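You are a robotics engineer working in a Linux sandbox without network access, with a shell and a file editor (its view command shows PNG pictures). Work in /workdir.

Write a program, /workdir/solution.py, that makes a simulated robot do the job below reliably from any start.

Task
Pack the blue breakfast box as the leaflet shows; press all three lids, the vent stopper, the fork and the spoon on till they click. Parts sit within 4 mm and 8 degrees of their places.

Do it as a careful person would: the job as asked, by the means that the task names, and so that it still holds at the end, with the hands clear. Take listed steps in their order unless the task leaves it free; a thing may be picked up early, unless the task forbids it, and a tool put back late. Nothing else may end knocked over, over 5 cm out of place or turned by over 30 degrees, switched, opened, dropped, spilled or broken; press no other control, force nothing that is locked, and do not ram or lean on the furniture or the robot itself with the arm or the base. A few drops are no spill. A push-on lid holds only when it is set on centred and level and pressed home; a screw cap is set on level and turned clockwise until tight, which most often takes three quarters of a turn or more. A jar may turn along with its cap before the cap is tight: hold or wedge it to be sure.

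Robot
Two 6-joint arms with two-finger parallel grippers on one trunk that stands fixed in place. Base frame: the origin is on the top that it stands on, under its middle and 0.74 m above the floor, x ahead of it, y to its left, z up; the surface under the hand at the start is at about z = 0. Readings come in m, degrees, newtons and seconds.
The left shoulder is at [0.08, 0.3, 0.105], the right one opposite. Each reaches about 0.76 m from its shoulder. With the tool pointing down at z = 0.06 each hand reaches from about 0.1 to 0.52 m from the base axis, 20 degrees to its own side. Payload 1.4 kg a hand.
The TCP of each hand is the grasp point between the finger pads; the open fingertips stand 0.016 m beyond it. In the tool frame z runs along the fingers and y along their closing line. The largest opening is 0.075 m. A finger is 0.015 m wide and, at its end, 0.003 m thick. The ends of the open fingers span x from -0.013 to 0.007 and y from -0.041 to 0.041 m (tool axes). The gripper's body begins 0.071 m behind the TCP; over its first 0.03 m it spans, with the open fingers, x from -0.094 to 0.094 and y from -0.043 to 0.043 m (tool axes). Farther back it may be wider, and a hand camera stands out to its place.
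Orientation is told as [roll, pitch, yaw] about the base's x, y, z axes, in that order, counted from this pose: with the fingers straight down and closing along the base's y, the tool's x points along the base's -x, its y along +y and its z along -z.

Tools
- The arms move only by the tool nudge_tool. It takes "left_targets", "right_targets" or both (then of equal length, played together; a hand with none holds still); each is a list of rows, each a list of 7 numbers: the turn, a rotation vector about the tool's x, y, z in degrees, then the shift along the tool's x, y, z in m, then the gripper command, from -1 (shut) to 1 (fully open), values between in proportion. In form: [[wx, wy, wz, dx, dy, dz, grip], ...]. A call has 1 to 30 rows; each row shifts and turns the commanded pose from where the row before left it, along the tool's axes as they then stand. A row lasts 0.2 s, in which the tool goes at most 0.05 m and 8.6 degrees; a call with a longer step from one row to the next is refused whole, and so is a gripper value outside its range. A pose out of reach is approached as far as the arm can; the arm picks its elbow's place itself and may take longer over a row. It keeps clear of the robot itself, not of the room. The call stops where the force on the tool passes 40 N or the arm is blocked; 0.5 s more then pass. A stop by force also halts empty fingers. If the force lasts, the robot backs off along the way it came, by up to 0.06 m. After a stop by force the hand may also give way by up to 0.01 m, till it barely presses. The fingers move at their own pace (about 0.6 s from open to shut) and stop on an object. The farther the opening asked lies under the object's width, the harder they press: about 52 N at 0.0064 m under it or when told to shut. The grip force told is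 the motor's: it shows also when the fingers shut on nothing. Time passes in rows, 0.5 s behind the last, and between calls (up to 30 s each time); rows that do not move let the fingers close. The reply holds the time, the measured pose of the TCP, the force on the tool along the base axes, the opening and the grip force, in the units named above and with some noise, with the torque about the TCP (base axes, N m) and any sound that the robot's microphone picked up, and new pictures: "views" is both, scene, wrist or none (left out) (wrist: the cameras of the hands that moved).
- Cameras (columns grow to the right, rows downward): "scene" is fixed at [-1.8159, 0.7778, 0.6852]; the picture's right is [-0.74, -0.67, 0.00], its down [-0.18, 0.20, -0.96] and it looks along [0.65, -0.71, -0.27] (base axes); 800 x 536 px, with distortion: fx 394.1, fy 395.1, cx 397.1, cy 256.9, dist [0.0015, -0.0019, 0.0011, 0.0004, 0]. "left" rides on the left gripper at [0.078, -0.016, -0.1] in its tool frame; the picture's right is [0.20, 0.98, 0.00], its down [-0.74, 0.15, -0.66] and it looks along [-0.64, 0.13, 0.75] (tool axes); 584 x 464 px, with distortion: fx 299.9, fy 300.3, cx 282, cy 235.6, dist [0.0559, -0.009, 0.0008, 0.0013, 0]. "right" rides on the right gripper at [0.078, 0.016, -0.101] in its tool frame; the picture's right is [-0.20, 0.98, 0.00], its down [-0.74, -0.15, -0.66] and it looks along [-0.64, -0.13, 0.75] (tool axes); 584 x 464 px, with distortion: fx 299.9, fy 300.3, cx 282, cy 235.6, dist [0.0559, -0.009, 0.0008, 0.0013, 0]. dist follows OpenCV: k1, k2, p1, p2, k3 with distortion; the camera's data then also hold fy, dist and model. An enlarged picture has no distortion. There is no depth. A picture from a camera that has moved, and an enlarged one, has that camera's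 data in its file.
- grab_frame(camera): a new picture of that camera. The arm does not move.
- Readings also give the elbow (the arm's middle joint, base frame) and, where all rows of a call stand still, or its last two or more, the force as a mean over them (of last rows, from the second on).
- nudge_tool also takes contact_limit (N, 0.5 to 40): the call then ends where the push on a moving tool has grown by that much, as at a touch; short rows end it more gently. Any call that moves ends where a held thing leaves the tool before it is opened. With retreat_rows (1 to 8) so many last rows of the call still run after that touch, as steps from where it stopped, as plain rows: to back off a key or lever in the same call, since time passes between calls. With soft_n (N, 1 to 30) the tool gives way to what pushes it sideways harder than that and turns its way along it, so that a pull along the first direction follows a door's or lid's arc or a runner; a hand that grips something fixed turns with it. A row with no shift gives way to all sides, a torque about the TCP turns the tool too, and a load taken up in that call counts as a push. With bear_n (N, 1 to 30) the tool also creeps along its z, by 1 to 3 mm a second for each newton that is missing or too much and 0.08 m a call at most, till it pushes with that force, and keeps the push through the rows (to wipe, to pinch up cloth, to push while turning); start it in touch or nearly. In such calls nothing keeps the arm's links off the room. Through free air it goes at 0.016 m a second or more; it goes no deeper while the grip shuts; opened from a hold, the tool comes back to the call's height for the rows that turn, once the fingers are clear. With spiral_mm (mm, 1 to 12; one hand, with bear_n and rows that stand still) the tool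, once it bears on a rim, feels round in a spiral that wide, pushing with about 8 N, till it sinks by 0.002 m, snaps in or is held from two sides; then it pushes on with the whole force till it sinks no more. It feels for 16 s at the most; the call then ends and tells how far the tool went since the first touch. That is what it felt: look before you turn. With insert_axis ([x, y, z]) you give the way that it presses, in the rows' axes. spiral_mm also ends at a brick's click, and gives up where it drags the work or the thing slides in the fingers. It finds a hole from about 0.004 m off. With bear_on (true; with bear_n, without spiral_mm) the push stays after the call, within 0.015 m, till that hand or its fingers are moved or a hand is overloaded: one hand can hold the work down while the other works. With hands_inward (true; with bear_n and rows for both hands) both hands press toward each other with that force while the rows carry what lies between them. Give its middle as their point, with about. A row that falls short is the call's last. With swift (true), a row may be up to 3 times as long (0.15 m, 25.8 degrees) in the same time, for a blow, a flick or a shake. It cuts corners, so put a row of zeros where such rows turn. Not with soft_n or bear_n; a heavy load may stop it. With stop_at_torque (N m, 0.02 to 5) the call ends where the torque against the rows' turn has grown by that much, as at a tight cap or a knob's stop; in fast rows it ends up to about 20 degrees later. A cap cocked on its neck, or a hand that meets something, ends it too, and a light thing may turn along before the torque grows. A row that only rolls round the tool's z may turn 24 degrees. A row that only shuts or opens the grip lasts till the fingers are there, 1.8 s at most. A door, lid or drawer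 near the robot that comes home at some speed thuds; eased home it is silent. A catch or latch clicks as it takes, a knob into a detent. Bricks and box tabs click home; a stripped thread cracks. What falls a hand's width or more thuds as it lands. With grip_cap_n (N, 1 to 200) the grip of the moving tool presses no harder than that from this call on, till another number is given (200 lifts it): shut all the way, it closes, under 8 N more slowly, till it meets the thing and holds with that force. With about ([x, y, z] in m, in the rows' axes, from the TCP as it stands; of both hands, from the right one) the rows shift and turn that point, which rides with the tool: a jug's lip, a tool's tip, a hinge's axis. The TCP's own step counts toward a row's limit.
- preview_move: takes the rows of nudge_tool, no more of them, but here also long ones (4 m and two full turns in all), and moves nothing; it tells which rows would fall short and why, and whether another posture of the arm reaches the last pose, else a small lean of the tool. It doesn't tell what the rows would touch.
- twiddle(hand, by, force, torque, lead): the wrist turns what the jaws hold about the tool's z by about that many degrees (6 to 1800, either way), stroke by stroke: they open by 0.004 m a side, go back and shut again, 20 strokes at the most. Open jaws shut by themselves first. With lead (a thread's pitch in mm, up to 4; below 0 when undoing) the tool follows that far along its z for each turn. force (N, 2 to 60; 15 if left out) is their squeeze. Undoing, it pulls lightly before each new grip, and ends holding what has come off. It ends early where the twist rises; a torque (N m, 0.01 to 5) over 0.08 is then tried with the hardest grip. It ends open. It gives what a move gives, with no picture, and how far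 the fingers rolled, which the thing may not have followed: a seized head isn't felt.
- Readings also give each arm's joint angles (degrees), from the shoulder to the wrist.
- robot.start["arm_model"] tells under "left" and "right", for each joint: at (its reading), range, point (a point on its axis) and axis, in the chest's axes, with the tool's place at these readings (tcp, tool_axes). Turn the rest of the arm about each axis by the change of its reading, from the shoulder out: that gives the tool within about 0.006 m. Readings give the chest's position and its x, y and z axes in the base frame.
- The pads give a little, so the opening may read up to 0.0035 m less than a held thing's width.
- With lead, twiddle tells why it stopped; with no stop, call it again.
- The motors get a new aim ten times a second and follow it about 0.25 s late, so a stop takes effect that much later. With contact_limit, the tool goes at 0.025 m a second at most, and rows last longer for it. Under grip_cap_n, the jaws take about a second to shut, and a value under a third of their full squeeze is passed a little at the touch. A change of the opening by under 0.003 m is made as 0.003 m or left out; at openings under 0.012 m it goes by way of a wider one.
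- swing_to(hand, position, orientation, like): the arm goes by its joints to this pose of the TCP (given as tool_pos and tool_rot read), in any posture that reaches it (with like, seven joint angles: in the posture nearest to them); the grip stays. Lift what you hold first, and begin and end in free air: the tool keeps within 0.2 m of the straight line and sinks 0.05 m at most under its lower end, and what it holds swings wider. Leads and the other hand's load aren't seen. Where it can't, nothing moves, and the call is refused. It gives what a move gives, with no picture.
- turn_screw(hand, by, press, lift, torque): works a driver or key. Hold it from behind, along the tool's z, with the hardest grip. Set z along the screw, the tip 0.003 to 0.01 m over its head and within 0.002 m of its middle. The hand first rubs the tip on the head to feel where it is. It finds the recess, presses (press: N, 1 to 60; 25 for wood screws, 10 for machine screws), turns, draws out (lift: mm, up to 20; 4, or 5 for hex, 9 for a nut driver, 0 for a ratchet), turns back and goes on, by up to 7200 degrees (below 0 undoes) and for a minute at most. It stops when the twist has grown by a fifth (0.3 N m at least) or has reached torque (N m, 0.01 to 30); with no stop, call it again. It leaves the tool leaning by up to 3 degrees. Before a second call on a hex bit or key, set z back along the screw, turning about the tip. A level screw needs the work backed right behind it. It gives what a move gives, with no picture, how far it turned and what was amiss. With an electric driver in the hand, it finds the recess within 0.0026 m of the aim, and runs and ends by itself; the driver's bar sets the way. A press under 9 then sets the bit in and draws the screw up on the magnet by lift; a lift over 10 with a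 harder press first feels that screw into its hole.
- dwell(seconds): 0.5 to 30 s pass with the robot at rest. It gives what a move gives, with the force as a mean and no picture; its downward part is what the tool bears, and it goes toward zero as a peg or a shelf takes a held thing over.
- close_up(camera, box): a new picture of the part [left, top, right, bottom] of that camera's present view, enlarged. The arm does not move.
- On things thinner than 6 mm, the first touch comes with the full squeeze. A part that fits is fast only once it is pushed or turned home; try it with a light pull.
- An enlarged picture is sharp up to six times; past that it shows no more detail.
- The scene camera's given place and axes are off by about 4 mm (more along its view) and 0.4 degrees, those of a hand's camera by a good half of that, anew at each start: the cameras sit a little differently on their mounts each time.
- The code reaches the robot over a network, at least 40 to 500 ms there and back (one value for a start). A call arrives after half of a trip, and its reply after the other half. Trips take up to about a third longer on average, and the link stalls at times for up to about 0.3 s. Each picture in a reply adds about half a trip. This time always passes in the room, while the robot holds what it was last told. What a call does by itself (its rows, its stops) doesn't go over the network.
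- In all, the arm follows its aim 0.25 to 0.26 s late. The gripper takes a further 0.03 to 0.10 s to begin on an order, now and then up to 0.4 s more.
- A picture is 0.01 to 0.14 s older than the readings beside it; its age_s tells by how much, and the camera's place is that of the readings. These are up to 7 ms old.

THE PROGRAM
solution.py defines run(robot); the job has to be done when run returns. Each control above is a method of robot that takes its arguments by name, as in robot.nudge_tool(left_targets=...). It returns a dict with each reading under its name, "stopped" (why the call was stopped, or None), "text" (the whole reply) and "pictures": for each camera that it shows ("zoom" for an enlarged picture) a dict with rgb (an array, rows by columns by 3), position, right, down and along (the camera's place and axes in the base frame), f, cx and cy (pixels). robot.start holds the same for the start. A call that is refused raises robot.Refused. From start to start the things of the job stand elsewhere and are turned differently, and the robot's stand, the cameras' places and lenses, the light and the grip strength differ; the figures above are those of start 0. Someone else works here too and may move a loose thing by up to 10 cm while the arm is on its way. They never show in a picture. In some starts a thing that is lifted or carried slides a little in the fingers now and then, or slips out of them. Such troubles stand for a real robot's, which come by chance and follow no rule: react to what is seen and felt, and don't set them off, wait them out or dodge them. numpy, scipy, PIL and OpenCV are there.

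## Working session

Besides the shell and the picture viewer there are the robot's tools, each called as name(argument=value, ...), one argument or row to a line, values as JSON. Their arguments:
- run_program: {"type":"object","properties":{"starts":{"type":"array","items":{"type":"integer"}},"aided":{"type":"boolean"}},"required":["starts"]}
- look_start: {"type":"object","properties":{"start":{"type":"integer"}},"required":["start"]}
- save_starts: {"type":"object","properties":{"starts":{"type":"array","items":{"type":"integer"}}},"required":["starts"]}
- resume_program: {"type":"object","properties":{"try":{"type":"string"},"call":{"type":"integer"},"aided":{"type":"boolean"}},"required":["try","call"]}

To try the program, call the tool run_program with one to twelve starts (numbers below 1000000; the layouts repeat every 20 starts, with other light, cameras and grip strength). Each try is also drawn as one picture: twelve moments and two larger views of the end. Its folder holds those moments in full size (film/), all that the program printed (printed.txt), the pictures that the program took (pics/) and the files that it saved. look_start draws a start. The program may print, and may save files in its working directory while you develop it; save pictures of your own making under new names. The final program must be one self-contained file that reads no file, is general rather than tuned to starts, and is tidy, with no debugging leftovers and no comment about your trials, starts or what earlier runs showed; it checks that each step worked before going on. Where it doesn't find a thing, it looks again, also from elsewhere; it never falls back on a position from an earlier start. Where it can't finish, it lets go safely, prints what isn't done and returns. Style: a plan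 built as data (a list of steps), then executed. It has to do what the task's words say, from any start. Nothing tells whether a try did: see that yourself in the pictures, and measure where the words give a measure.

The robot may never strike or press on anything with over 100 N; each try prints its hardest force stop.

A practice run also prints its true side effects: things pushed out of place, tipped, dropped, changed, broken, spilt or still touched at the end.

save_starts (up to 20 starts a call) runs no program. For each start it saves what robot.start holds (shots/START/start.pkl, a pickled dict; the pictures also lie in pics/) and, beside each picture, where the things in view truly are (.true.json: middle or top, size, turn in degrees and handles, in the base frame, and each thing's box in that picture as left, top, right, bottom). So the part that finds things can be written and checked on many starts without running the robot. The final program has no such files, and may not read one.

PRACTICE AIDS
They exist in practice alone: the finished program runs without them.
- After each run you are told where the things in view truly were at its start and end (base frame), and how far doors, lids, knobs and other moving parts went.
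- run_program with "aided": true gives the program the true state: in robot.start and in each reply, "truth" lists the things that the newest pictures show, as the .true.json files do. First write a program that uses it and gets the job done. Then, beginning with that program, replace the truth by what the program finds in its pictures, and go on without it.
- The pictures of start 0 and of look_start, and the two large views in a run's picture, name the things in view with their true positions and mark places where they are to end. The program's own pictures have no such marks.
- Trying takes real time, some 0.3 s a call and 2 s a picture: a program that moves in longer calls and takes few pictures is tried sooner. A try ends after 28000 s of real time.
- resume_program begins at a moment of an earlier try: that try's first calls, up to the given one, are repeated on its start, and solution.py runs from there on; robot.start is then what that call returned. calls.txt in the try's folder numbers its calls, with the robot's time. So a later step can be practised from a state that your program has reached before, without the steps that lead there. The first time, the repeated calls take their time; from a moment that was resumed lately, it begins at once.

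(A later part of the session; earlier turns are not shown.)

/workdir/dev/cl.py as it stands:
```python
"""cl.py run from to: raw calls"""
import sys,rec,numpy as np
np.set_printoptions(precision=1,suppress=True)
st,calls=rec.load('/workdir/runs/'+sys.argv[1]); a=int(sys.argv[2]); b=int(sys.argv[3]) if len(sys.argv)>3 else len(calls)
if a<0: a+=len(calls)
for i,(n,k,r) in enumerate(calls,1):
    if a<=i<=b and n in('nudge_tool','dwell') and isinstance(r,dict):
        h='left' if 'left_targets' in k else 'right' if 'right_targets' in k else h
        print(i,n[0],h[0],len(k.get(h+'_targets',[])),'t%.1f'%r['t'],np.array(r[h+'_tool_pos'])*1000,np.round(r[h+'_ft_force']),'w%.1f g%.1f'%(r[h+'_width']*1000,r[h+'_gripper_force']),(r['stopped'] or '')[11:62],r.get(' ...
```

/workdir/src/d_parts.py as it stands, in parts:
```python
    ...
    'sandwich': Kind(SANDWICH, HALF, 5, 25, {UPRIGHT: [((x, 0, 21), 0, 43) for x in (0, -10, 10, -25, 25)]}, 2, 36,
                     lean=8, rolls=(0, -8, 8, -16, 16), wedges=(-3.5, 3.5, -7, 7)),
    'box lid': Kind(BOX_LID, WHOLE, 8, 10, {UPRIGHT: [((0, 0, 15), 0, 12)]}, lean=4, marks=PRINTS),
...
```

```bash
cd /workdir; for r in 144_start507 144_start509 144_start508 144_start505; do echo $r $(grep "STEP" runs/$r/log.txt | sed 's/\/[0-9]* STEP//' | tr '\n' ' '); done; printf "144_start507 $(grep 'STEP first' runs/144_start507/log.txt | head -1 | sed 's/#//;s/\/.*//') 3 first_sandwich:0,-9.5,56,0,0,0 second_sandwich:-12,8,58,0,0,0\n144_start509 $(grep 'STEP first' runs/144_start509/log.txt | head -1 | sed 's/#//;s/\/.*//') 3 first_sandwich:-14,-8,58,0,0,0 second_sandwich:0,-16,58,0,0,0\n" > dev/resume.txt; cat dev/resume.txt
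```

```text
144_start507 #34 long divider #71 short divider #105 red pot #136 green pot #165 red pot lid #219 green pot lid #256 first sandwich #285 second sandwich #324 red pot lid #326 green pot lid #328 first sandwich #330 box lid #369 stopper #422 fork #479 spoon
144_start509 #34 long divider #70 short divider #107 red pot #159 green pot #188 red pot lid #246 green pot lid #319 first sandwich #351 second sandwich #385 red pot lid #387 green pot lid #389 first sandwich #391 box lid #425 stopper #467 fork #505 spoon
144_start508 #34 long divider #70 short divider #112 red pot #144 green pot #180 red pot lid #231 green pot lid #303 first sandwich #334 second sandwich #376 red pot lid #378 green pot lid #380 first sandwich #382 box lid #419 stopper #462 fork #504 spoon
144_start505 #34 long divider #70 short divider #109 red pot #165 green pot #215 red pot lid #257 green pot lid #311 first sandwich #344 second sandwich #374 red pot lid #378 green pot lid #380 first sandwich #382 box lid #419 stopper #464 fork #498 spoon
144_start507 256 3 first_sandwich:0,-9.5,56,0,0,0 second_sandwich:-12,8,58,0,0,0
144_start509 319 3 first_sandwich:-14,-8,58,0,0,0 second_sandwich:0,-16,58,0,0,0
```

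resume_program(
  try="144_start507",
  call=256,
)

```text
start 507: the program ran to its end; ended at 595 s after 38 calls; force stops 0; side effects: none; picture: runs/148_start507/film.png
truly, at the start (base frame, m): blue breakfast box middle [0.305, 0.029, 0.028], turned -91.0 degrees; long divider middle [0.404, 0.228, 0.033], turned -90.0 degrees; green dip pot middle [0.436, 0.117, 0.018], turned 69.0 degrees; red dip pot middle [0.234, 0.395, 0.028], turned -90.0 degrees; toasted sandwich middle [0.404, 0.295, 0.026], turned -135.0 degrees; toasted sandwich middle [0.344, 0.469, 0.026], turned -10.0 degrees; green pot lid middle [0.314, 0.31, 0.015], turned -90.0 degrees; red pot lid middle [0.039, 0.113, 0.005], turned -37.0 degrees; box lid middle [0.404, -0.225, 0.026], turned -90.0 degrees; orange fork middle [0.234, -0.209, 0.023], turned -90.0 degrees; orange spoon middle [0.294, -0.208, 0.023], turned -90.0 degrees; grey packing board middle [0.344, 0.335, 0.013], turned -90.0 degrees; black packing board middle [0.344, -0.255, 0.009], turned -90.0 degrees; napkin middle [0.326, -0.52, 0.024], its own corners [[0.333, -0.535, 0.001], [0.389, -0.601, 0.005], [0.402, -0.529, 0.031], [0.207, -0.433, 0.003]], 23% lying open; leaflet middle [0.609, 0.065, 0.133], turned -89.0 degrees; blue cooling board middle [0.384, -0.27, -0.264], turned -90.0 degrees
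truly, at the end (base frame, m): blue breakfast box middle [0.305, 0.029, 0.028], turned -91.0 degrees; long divider middle [0.304, 0.007, 0.027], turned -91.0 degrees; short divider middle [0.304, -0.029, 0.027], turned -91.0 degrees; green dip pot middle [0.337, -0.03, 0.022], turned 130.0 degrees; red dip pot middle [0.273, -0.029, 0.022], turned -32.0 degrees; toasted sandwich middle [0.404, 0.295, 0.026], turned -135.0 degrees; toasted sandwich middle [0.269, 0.066, 0.02], turned -91.0 degrees; green pot lid middle [0.337, -0.03, 0.037], turned -122.0 degrees; red pot lid middle [0.273, -0.029, 0.037], turned -22.0 degrees; box lid middle [0.404, -0.225, 0.026], turned -90.0 degrees; orange fork middle [0.234, -0.209, 0.023], turned -90.0 degrees; orange spoon middle [0.294, -0.208, 0.023], turned -90.0 degrees; napkin middle [0.326, -0.52, 0.024], its own corners [[0.333, -0.535, 0.001], [0.389, -0.601, 0.005], [0.402, -0.529, 0.031], [0.207, -0.433, 0.003]], 23% lying open; grey packing board middle [0.344, 0.335, 0.013], turned -90.0 degrees; black packing board middle [0.344, -0.255, 0.009], turned -90.0 degrees
Stopped, as there is no room to shift the first sandwich. Not done: first sandwich, second sandwich
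```

resume_program(
  try="144_start509",
  call=319,
)

```text
start 509: the program ran to its end; ended at 959 s after 173 calls; force stops 0; side effects: none; picture: runs/149_start509/film.png
truly, at the start (base frame, m): blue breakfast box middle [0.334, -0.075, 0.028], turned -84.0 degrees; long divider middle [0.404, 0.128, 0.033], turned -90.0 degrees; short divider middle [0.259, 0.13, 0.033], turned 0.0 degrees; green dip pot middle [0.31, 0.072, 0.024], turned 130.0 degrees; red dip pot middle [0.234, 0.295, 0.028], turned -90.0 degrees; toasted sandwich middle [0.139, 0.161, 0.016], turned 44.0 degrees; toasted sandwich middle [0.342, 0.306, 0.026], turned -93.0 degrees; red pot lid middle [0.416, 0.279, 0.015], turned -73.0 degrees; box lid middle [0.404, -0.325, 0.026], turned -90.0 degrees; orange fork middle [0.234, -0.309, 0.023], turned -90.0 degrees; orange spoon middle [0.294, -0.308, 0.023], turned -90.0 degrees; grey packing board middle [0.344, 0.235, 0.013], turned -90.0 degrees; black packing board middle [0.344, -0.355, 0.009], turned -90.0 degrees; leaflet middle [0.612, -0.042, 0.133], turned -88.0 degrees; napkin middle [0.326, -0.62, 0.024], its own corners [[0.333, -0.635, 0.001], [0.389, -0.701, 0.005], [0.402, -0.629, 0.031], [0.207, -0.533, 0.003]], 23% lying open; black parts board middle [0.384, 0.25, -0.271], turned -90.0 degrees
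truly, at the end (base frame, m): blue breakfast box middle [0.334, -0.076, 0.028], turned -84.0 degrees; long divider middle [0.336, -0.097, 0.027], turned -84.0 degrees; short divider middle [0.339, -0.133, 0.027], turned -84.0 degrees; toasted sandwich middle [0.363, -0.031, 0.026], turned 95.0 degrees; toasted sandwich middle [0.303, -0.042, 0.02], turned 96.0 degrees; green pot lid middle [0.369, -0.131, 0.037], turned -86.0 degrees; red pot lid middle [0.309, -0.136, 0.037], turned 156.0 degrees; box lid middle [0.404, -0.325, 0.026], turned -90.0 degrees; orange fork middle [0.234, -0.309, 0.023], turned -90.0 degrees; orange spoon middle [0.294, -0.308, 0.023], turned -90.0 degrees; napkin middle [0.326, -0.62, 0.024], its own corners [[0.333, -0.635, 0.001], [0.389, -0.701, 0.005], [0.402, -0.629, 0.031], [0.207, -0.533, 0.003]], 23% lying open; black packing board middle [0.344, -0.355, 0.009], turned -90.0 degrees; grey packing board middle [0.344, 0.235, 0.013], turned -90.0 degrees
Stopped, as no hand can take the second sandwich to its place. Not done: second sandwich
```

```bash
cd /workdir; uptime; nproc; ./lg 148_start507 0 400 170 | grep -v "^ \."; ./lg 149_start509 0 400 170 | grep -v "^ \."; ls -l --time-style=full-iso runs/149_start509/pics | awk '{print $7,$9}' | grep png | cut -c1-8,19- | tr '\n' ' '
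```

```text
 13:30:46 up 47 min,  0 users,  load average: 0.15, 0.18, 0.15
2
['144_start507', '256', '3', 'first_sandwich:0,-9.5,56,0,0,0', 'second_sandwich:-12,8,58,0,0,0']
#0/0 STEP first sandwich
#0/0 carry first sandwich ('left', 0.8, '', 0, 0)
#2/1 sight first sandwich [0 0 -0.4 -0.3 -1.2 -0.2] m0.85 s264
#4/2 sight first sandwich [0 0 0 0.6 0 -0.1] m0.76 s259
#6/2 down 1.01 [0.1 -0.2 -0.1 0.9 -0.5 -1] [0 0 0]
#15/2 setback DROPPED on purpose
#15/2 find first sandwich
#19/4 search first sandwich [287.3 68.5 4.6] 0.000202 m1.00 s289
#19/4 found [287.3 68.5 4.6] 0.000202
#25/7 orient first sandwich 0.000776 m0.91 s297
#26/7 allows left [160.9 50.8 31.1] None
#26/7 carry first sandwich ('left', 18.3, 'relay', 16, 10)
#28/8 sight box [0.2 0.1 -0.1 -2.1 -1 0.3] m0.97 s541
#28/8 sight first sandwich [0 0 -0.2 -1.8 -1 0.3] m0.95 s126
#30/9 sight box [0.1 0.1 0 -0.1 0.1 0.3] m0.98 s563
#30/9 sight first sandwich [0 0 -0.1 -0.1 0.3 0.2] m0.93 s123
#33/9 down 6.69 [0.2 -0.3 0.4 -1.8 -1.3 -6.3] [0 0 0]
#34/9 setback the fingers did not get round the first sandwich
#36/10 sight box [-0.1 -0.2 0 1.9 -1.4 0.9] m1.00 s382
#36/10 sight first sandwich [0 0 0 -0.3 1.1 0.1] m0.99 s179
#36/10 seated [0 0 0 0.6 -9.6 0.1] est(-36.9 -36.6 20.6 0)
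#36/10 carry first sandwich None
['144_start509', '319', '3', 'first_sandwich:-14,-8,58,0,0,0', 'second_sandwich:0,-16,58,0,0,0']
#0/0 STEP first sandwich
#0/0 carry first sandwich ('left', 1.8, '', 10, 10)
#4/1 sight first sandwich [-0.1 0 -0.2 0.6 -2.1 0.9] m0.89 s260
#6/2 sight first sandwich [0 0 0 0.1 -0.1 0.1] m0.88 s251
#8/2 down 0.733 [0.1 0 -0.1 -0.8 0.8 -0.6] [0 0 0]
#20/2 setback DROPPED on purpose
#20/2 find first sandwich
#25/3 allows right [80 -95.5 274.5] None
#28/4 search first sandwich [291.1 15.3 4.7] 10 m0.57 s310
#28/4 found [291.1 15.3 4.7] 10
#29/4 allows right [168.2 -531.9 218.4] None
#30/4 allows right [168.2 -531.9 218.4] None
#31/4 allows right [168.2 -531.9 218.4] None
#32/4 allows right [168.2 -531.9 218.4] None
#33/4 allows right [168.2 -531.9 218.4] None
#34/4 allows right [168.2 -531.9 218.4] None
#35/4 allows right [168.2 -531.9 218.4] None
#36/4 allows right [168.2 -531.9 218.4] None
#37/4 allows right [168.2 -531.9 218.4] None
#38/4 allows right [168.2 -531.9 218.4] None
#39/4 allows right [168.2 -531.9 218.4] None
#40/4 allows right [168.2 -531.9 218.4] None
#48/7 orient first sandwich 0.000868 m0.14 s546
#48/7 search first sandwich [288.1 -37.7 25 ] 35.5 m0.54 s271
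#48/7 found [288.1 -37.7 25 ] 35.5
#56/10 orient first sandwich 35.2 m0.96 s518
#56/10 carry first sandwich ('right', 8.8, 'relay', 25, 10)
#58/11 sight box [0.2 -0.1 0.3 -2.2 3.5 1.1] m0.99 s194
#58/11 sight first sandwich [1.4 -0.2 0.4 -0.3 1.7 0.2] m1.00 s176
#60/12 sight box [0.1 -0.1 -0.3 -0.3 -0.4 0.4] m0.96 s214
#60/12 sight first sandwich [0.4 0.3 0.2 0.2 -0.2 -0.3] m1.00 s192
#62/12 down 1.85 [-0.1 0 0 -0.3 0.6 -2] [0 0 0]
#73/12 allows right [126.4 -101.7 128.7] None
#74/12 allows right [126.4 -101.7 128.7] None
#75/12 allows right [126.4 -101.7 128.7] None
#76/12 allows right [126.4 -101.7 128.7] None
#77/12 allows right [126.4 -101.7 128.7] None
#78/12 allows right [126.4 -101.7 128.7] None
#79/12 allows right [126.4 -101.7 128.7] None
#82/13 allows right [193.3 -122.7 154.3] None
#86/15 orient first sandwich 0.00295 m0.71 s788
#87/15 allows right [169.8 -68.5 39.3] None
#87/15 carry first sandwich ('right', 0.7, '', 0, 0)
#88/15 allows right [170.7 -63.8 99.2] None
#89/15 allows right [170.7 -63.8 99.2] None
#91/16 sight first sandwich [0 0 0 -0.1 0.5 0.5] m0.69 s265
#93/17 sight first sandwich [0 0 0.2 -0.6 0.4 -0.1] m0.75 s259
#95/17 down -0.458 [0.1 0.3 -0.2 0.6 0.2 0.5] [0 0 0]
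#100/17 allows right [298.1 -30.2 110.6] None
#101/17 allows right [298.1 -30.2 110.6] None
#102/17 allows right [298.1 -30.2 110.6] None
#103/17 allows right [298.1 -30.2 110.6] None
#104/17 allows right [298.1 -30.2 110.6] None
#105/17 allows right [298.1 -30.2 110.6] None
#106/17 allows right [298.1 -30.2 110.6] None
#107/17 allows right [298.1 -30.2 110.6] None
#108/17 allows right [298.1 -30.2 110.6] None
#109/17 allows right [298.1 -30.2 110.6] None
#110/17 allows right [298.1 -30.2 110.6] None
#111/17 allows right [298.1 -30.2 110.6] None
#115/18 sight box [0 0 0 0.7 -1.6 -0.6] m1.00 s230
#116/19 watcher box [-0.1 0 0.3 0.5 2.5 -0.8] m0.90 s446
#116/19 held first sandwich [-0.1 -0.7 -0.1 0.2 0.3 -0.3] m0.98 s326
#116/19 sight box [0.2 0 0.1 0 -0.5 0.2] m0.93 s684
#116/19 at est(-41.1 -28.1 87.6 -0.2)
#119/20 sight box [0 0 -0.3 0.2 0.2 -0.2] m0.96 s272
#120/21 watcher box [0 0.2 0 0.6 1.3 -0.8] m0.81 s364 m0.81 s364 m0.80 s363 m0.80 s364 m0.77 s364 m0.80 s364 m0.79 s364 m0.80 s364 m0.83 s364 m0.82 s364 m0.33 s365 m0.20 
#120/21 held first sandwich [0 -0.1 0 -0.1 0 -0.1] m0.98 s191
#120/21 sight box [0 -0.1 -0.1 0 0.4 -0.1] m0.85 s638
#120/21 at est(-36.8 -27.4 30.6 0.2)
#124/22 sight box [0.1 0 0.2 -0.9 0.7 -0.1] m0.90 s252
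#125/23 watcher box [-0.1 0.1 0.1 -0.6 2.1 -0.8] m0.75 s345 m0.76 s343 m0.77 s344 m0.76 s345 m0.38 s384 m0.76 s344 m0.77 s344 m0.63 s348 m0.64 s347 m0.75 s345 m0.32 s384 
#125/23 held first sandwich [0 -0.2 0 -0.1 0 -0.1] m0.96 s177
#125/23 sight box [0 -0.1 -0.1 0 0.3 -0.1] m0.79 s602
#125/23 at est(-36.7 -26.2 20.5 -0.2)
#125/23 down 1.28 00195 00236
#130/24 sight box [-0.1 0.1 0.3 -0.5 -1 0] m1.00 s382
#130/24 sight first sandwich [0 0 -0.6 0 -0.4 0] m1.00 s269
#130/24 seated [0 0 -0.6 -1.1 -0.8 0] est(-36.4 -26.2 20.5 -0.7)
#130/24 STEP second sandwich
#133/24 allows left [138.3 144.3 42.8] None
#133/24 carry second sandwich ('left', 2.1, '', 10, 10)
#134/24 allows left [139.5 149.7 102.7] None
#136/25 sight second sandwich [0 0 0 -0.6 -2.1 0.7] m0.71 s260
#138/26 sight second sandwich [0 0 0.2 1.5 -0.1 0.4] m0.67 s251
#140/26 down -0.305 [0.2 0 0 -0.2 -0.3 0.4] [0 0 0]
#145/26 allows left [339.1 -44.9 114 ] None
#149/26 setback DROPPED on purpose
#149/26 find second sandwich
#154/28 search second sandwich [360.4 -28.8 3.6] 0.000217 m0.86 s98
#154/28 found [360.4 -28.8 3.6] 0.000217
#160/31 orient second sandwich 1.26 m0.56 s146
#160/31 carry second sandwich None
#160/31 find second sandwich
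#164/33 search second sandwich [363 -35.3 3.7] 0.000576 m0.81 s233
#164/33 found [363 -35.3 3.7] 0.000576
#171/36 orient second sandwich 0.37 m0.69 s325
#171/36 carry second sandwich None
00:00:00 358_zoom.png 00:00:00 363_zoom.png 00:00:00 365_zoom.png 00:00:00 384_zoom.png 00:00:00 388_zoom.png 00:00:00 404_zoom.png 00:00:00 406_zoom.png 00:00:00 409_zoom.png 00:00:00 414_zoom.png 00:00:00 416_zoom.png 00:00:00 418_zoom.png 00:00:00 421_zoom.png 00:00:00 423_zoom.png 00:00:00 445_zoom.png 00:00:00 448_zoom.png 00:00:00 450_zoom.png 00:00:00 455_zoom.png 00:00:00 457_zoom.png 00:00:00 480_zoom.png 00:00:00 481_zoom.png 00:00:00 484_zoom.png 00:00:00 485_zoom.png 00:00:00 489_zoom.png 00:00:00 490_zoom.png 00:00:00 495_zoom.png 00:00:00 502_zoom.png 00:00:00 504_zoom.png 00:00:00 518_zoom.png 00:00:00 520_zoom.png 00:00:00 522_zoom.png 00:00:00 525_zoom.png 00:00:00 527_zoom.png 00:00:00 529_zoom.png 00:00:00 531_zoom.png 00:00:00 533_zoom.png 00:00:00 535_zoom.png 00:00:00 538_zoom.png 
```

```bash
cd /workdir; ./py cl.py 148_start507 27 35; cat dev/sh.py; ls runs/148_start507/pics | head -5; ls runs/149_start509/pics | wc -l; ./py sh.py 148_start507 9 10; cp v/a.png v/b.png; ./py sh.py 149_start509 29 30 31 34 35 36
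```

```text
27 n l 9 t566.5 [281.7  79.7  99.5] [-4.  3. -1.] w74.9 g0.1  
29 n l 2 t568.3 [277.5  77.8  82.7] [-2.  2. -0.] w58.9 g0.0  
31 n l 1 t569.8 [278.4  77.8  78.1] [ 1. -2.  0.] w50.0 g0.0  
32 n l 8 t572.2 [278.   77.9  43.4] [0. 0. 7.] w50.0 g0.0  
33 n l 2 t573.4 [278.1  77.5  45.2] [ 3. -3.  3.] w50.0 g0.1  
34 n l 6 t575.3 [279.9  76.6 102.9] [-0.  0. -2.] w50.0 g0.0  
35 n l 16 t579.5 [245.8  48.4 128.2] [ 2. -3.  1.] w74.9 g0.1  
"""sh.py run n1 n2 ... : shows the program's pictures (numbers as in the log, from 1)"""
import sys,glob,cv2,numpy as np
run=sys.argv[1]; fs=sorted(glob.glob(f'/workdir/runs/{run}/pics/*zoom.png'),key=lambda f:int(f.split('/')[-1].split('_')[0]))
import rec,pickle
fs=fs[int('zoom' in pickle.load(open(f'/workdir/runs/{run}/calls.pkl','rb'))['pictures']):]
ims=[]
for a in sys.argv[2:]:
    im=cv2.imread(fs[int(a)-1]); im=cv2.resize(im,(584,464),interpolation=cv2.INTER_AREA); cv2.putText(im,a,(8,24),0,0.8,(0,255,255),2); ims.append(im)
c=3 if len(ims)>4 else 2
while len(ims)%c: ims.append(ims[0]*0)
out=np.vstack([np.hstack(ims[i:i+c]) for i in range(0,len(ims),c)])
if out.shape[1]>1500: out=cv2.resize(out,None,fx=1500/out.shape[1],fy=1500/out.shape[1],interpolation=cv2.INTER_AREA)
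cv2.imwrite('/workdir/v/a.png',out)
294_zoom.json
294_zoom.png
296_zoom.json
296_zoom.png
298_zoom.json
74
```

View /workdir/v/b.png

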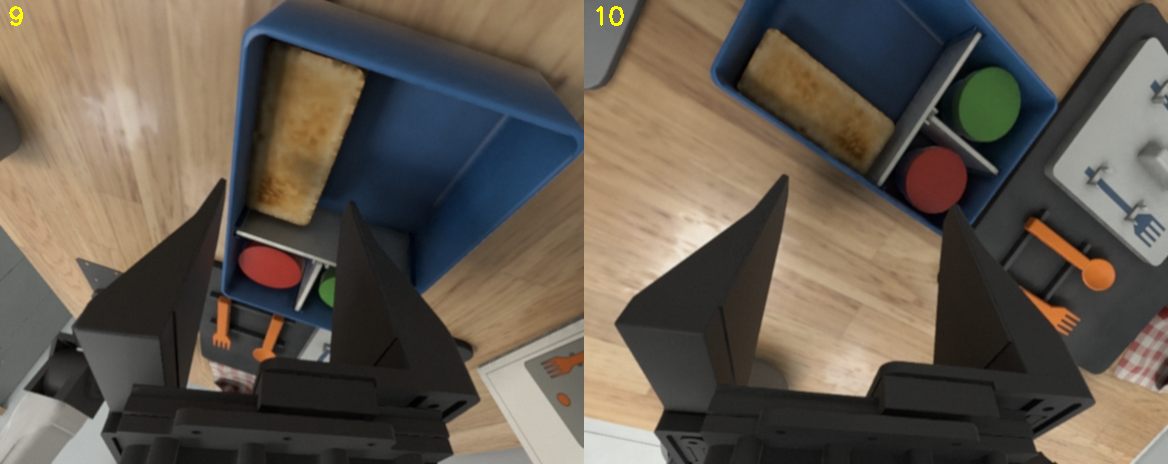

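View /workdir/v/a.png

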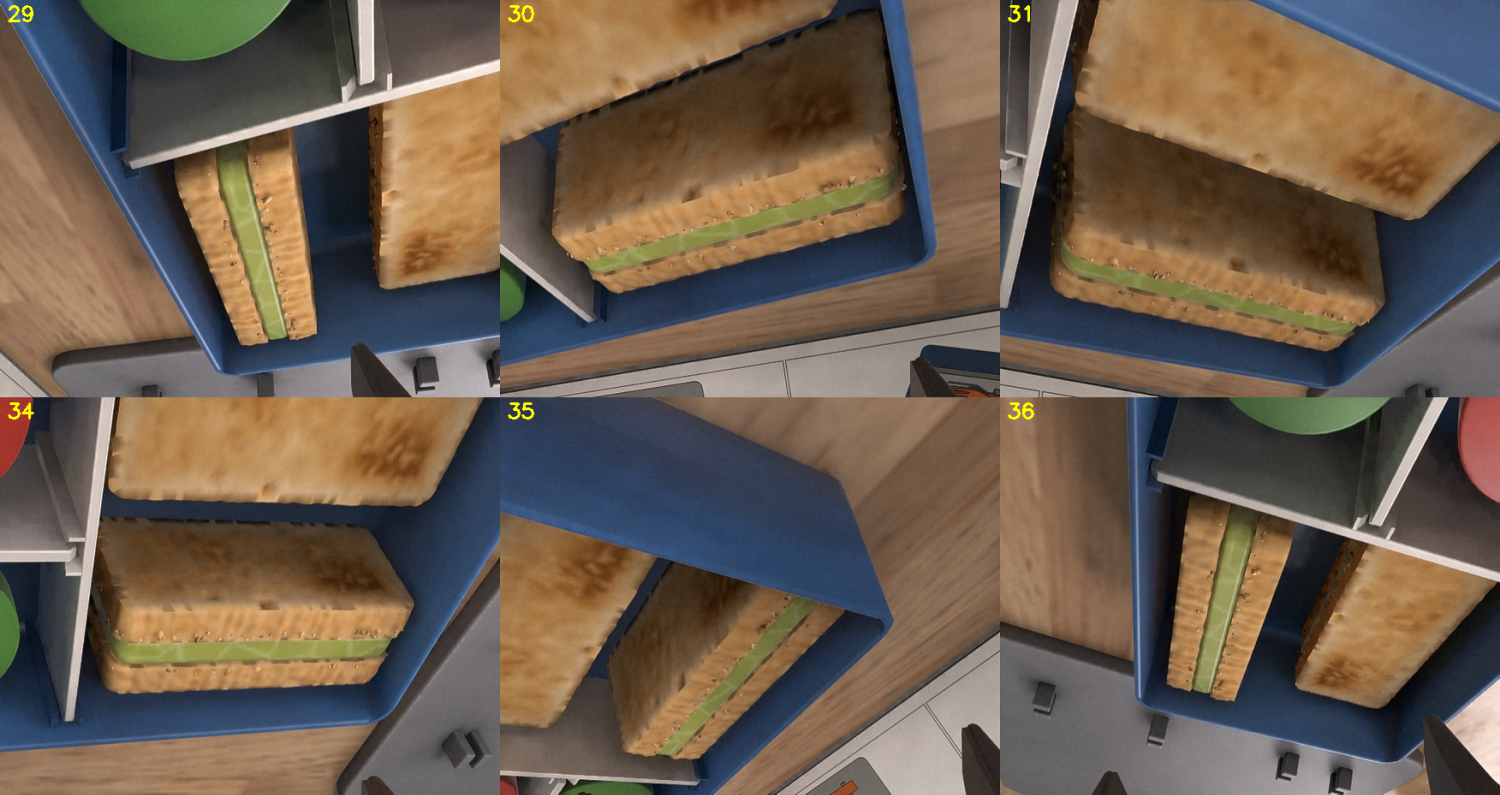

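```bash
cd /workdir; sed -i 's/wedges=(-3.5, 3.5, -7, 7)/wedges=(-3.5, 3.5)/' src/d_parts.py; : > dev/resume.txt
```

```text
(no output)
```

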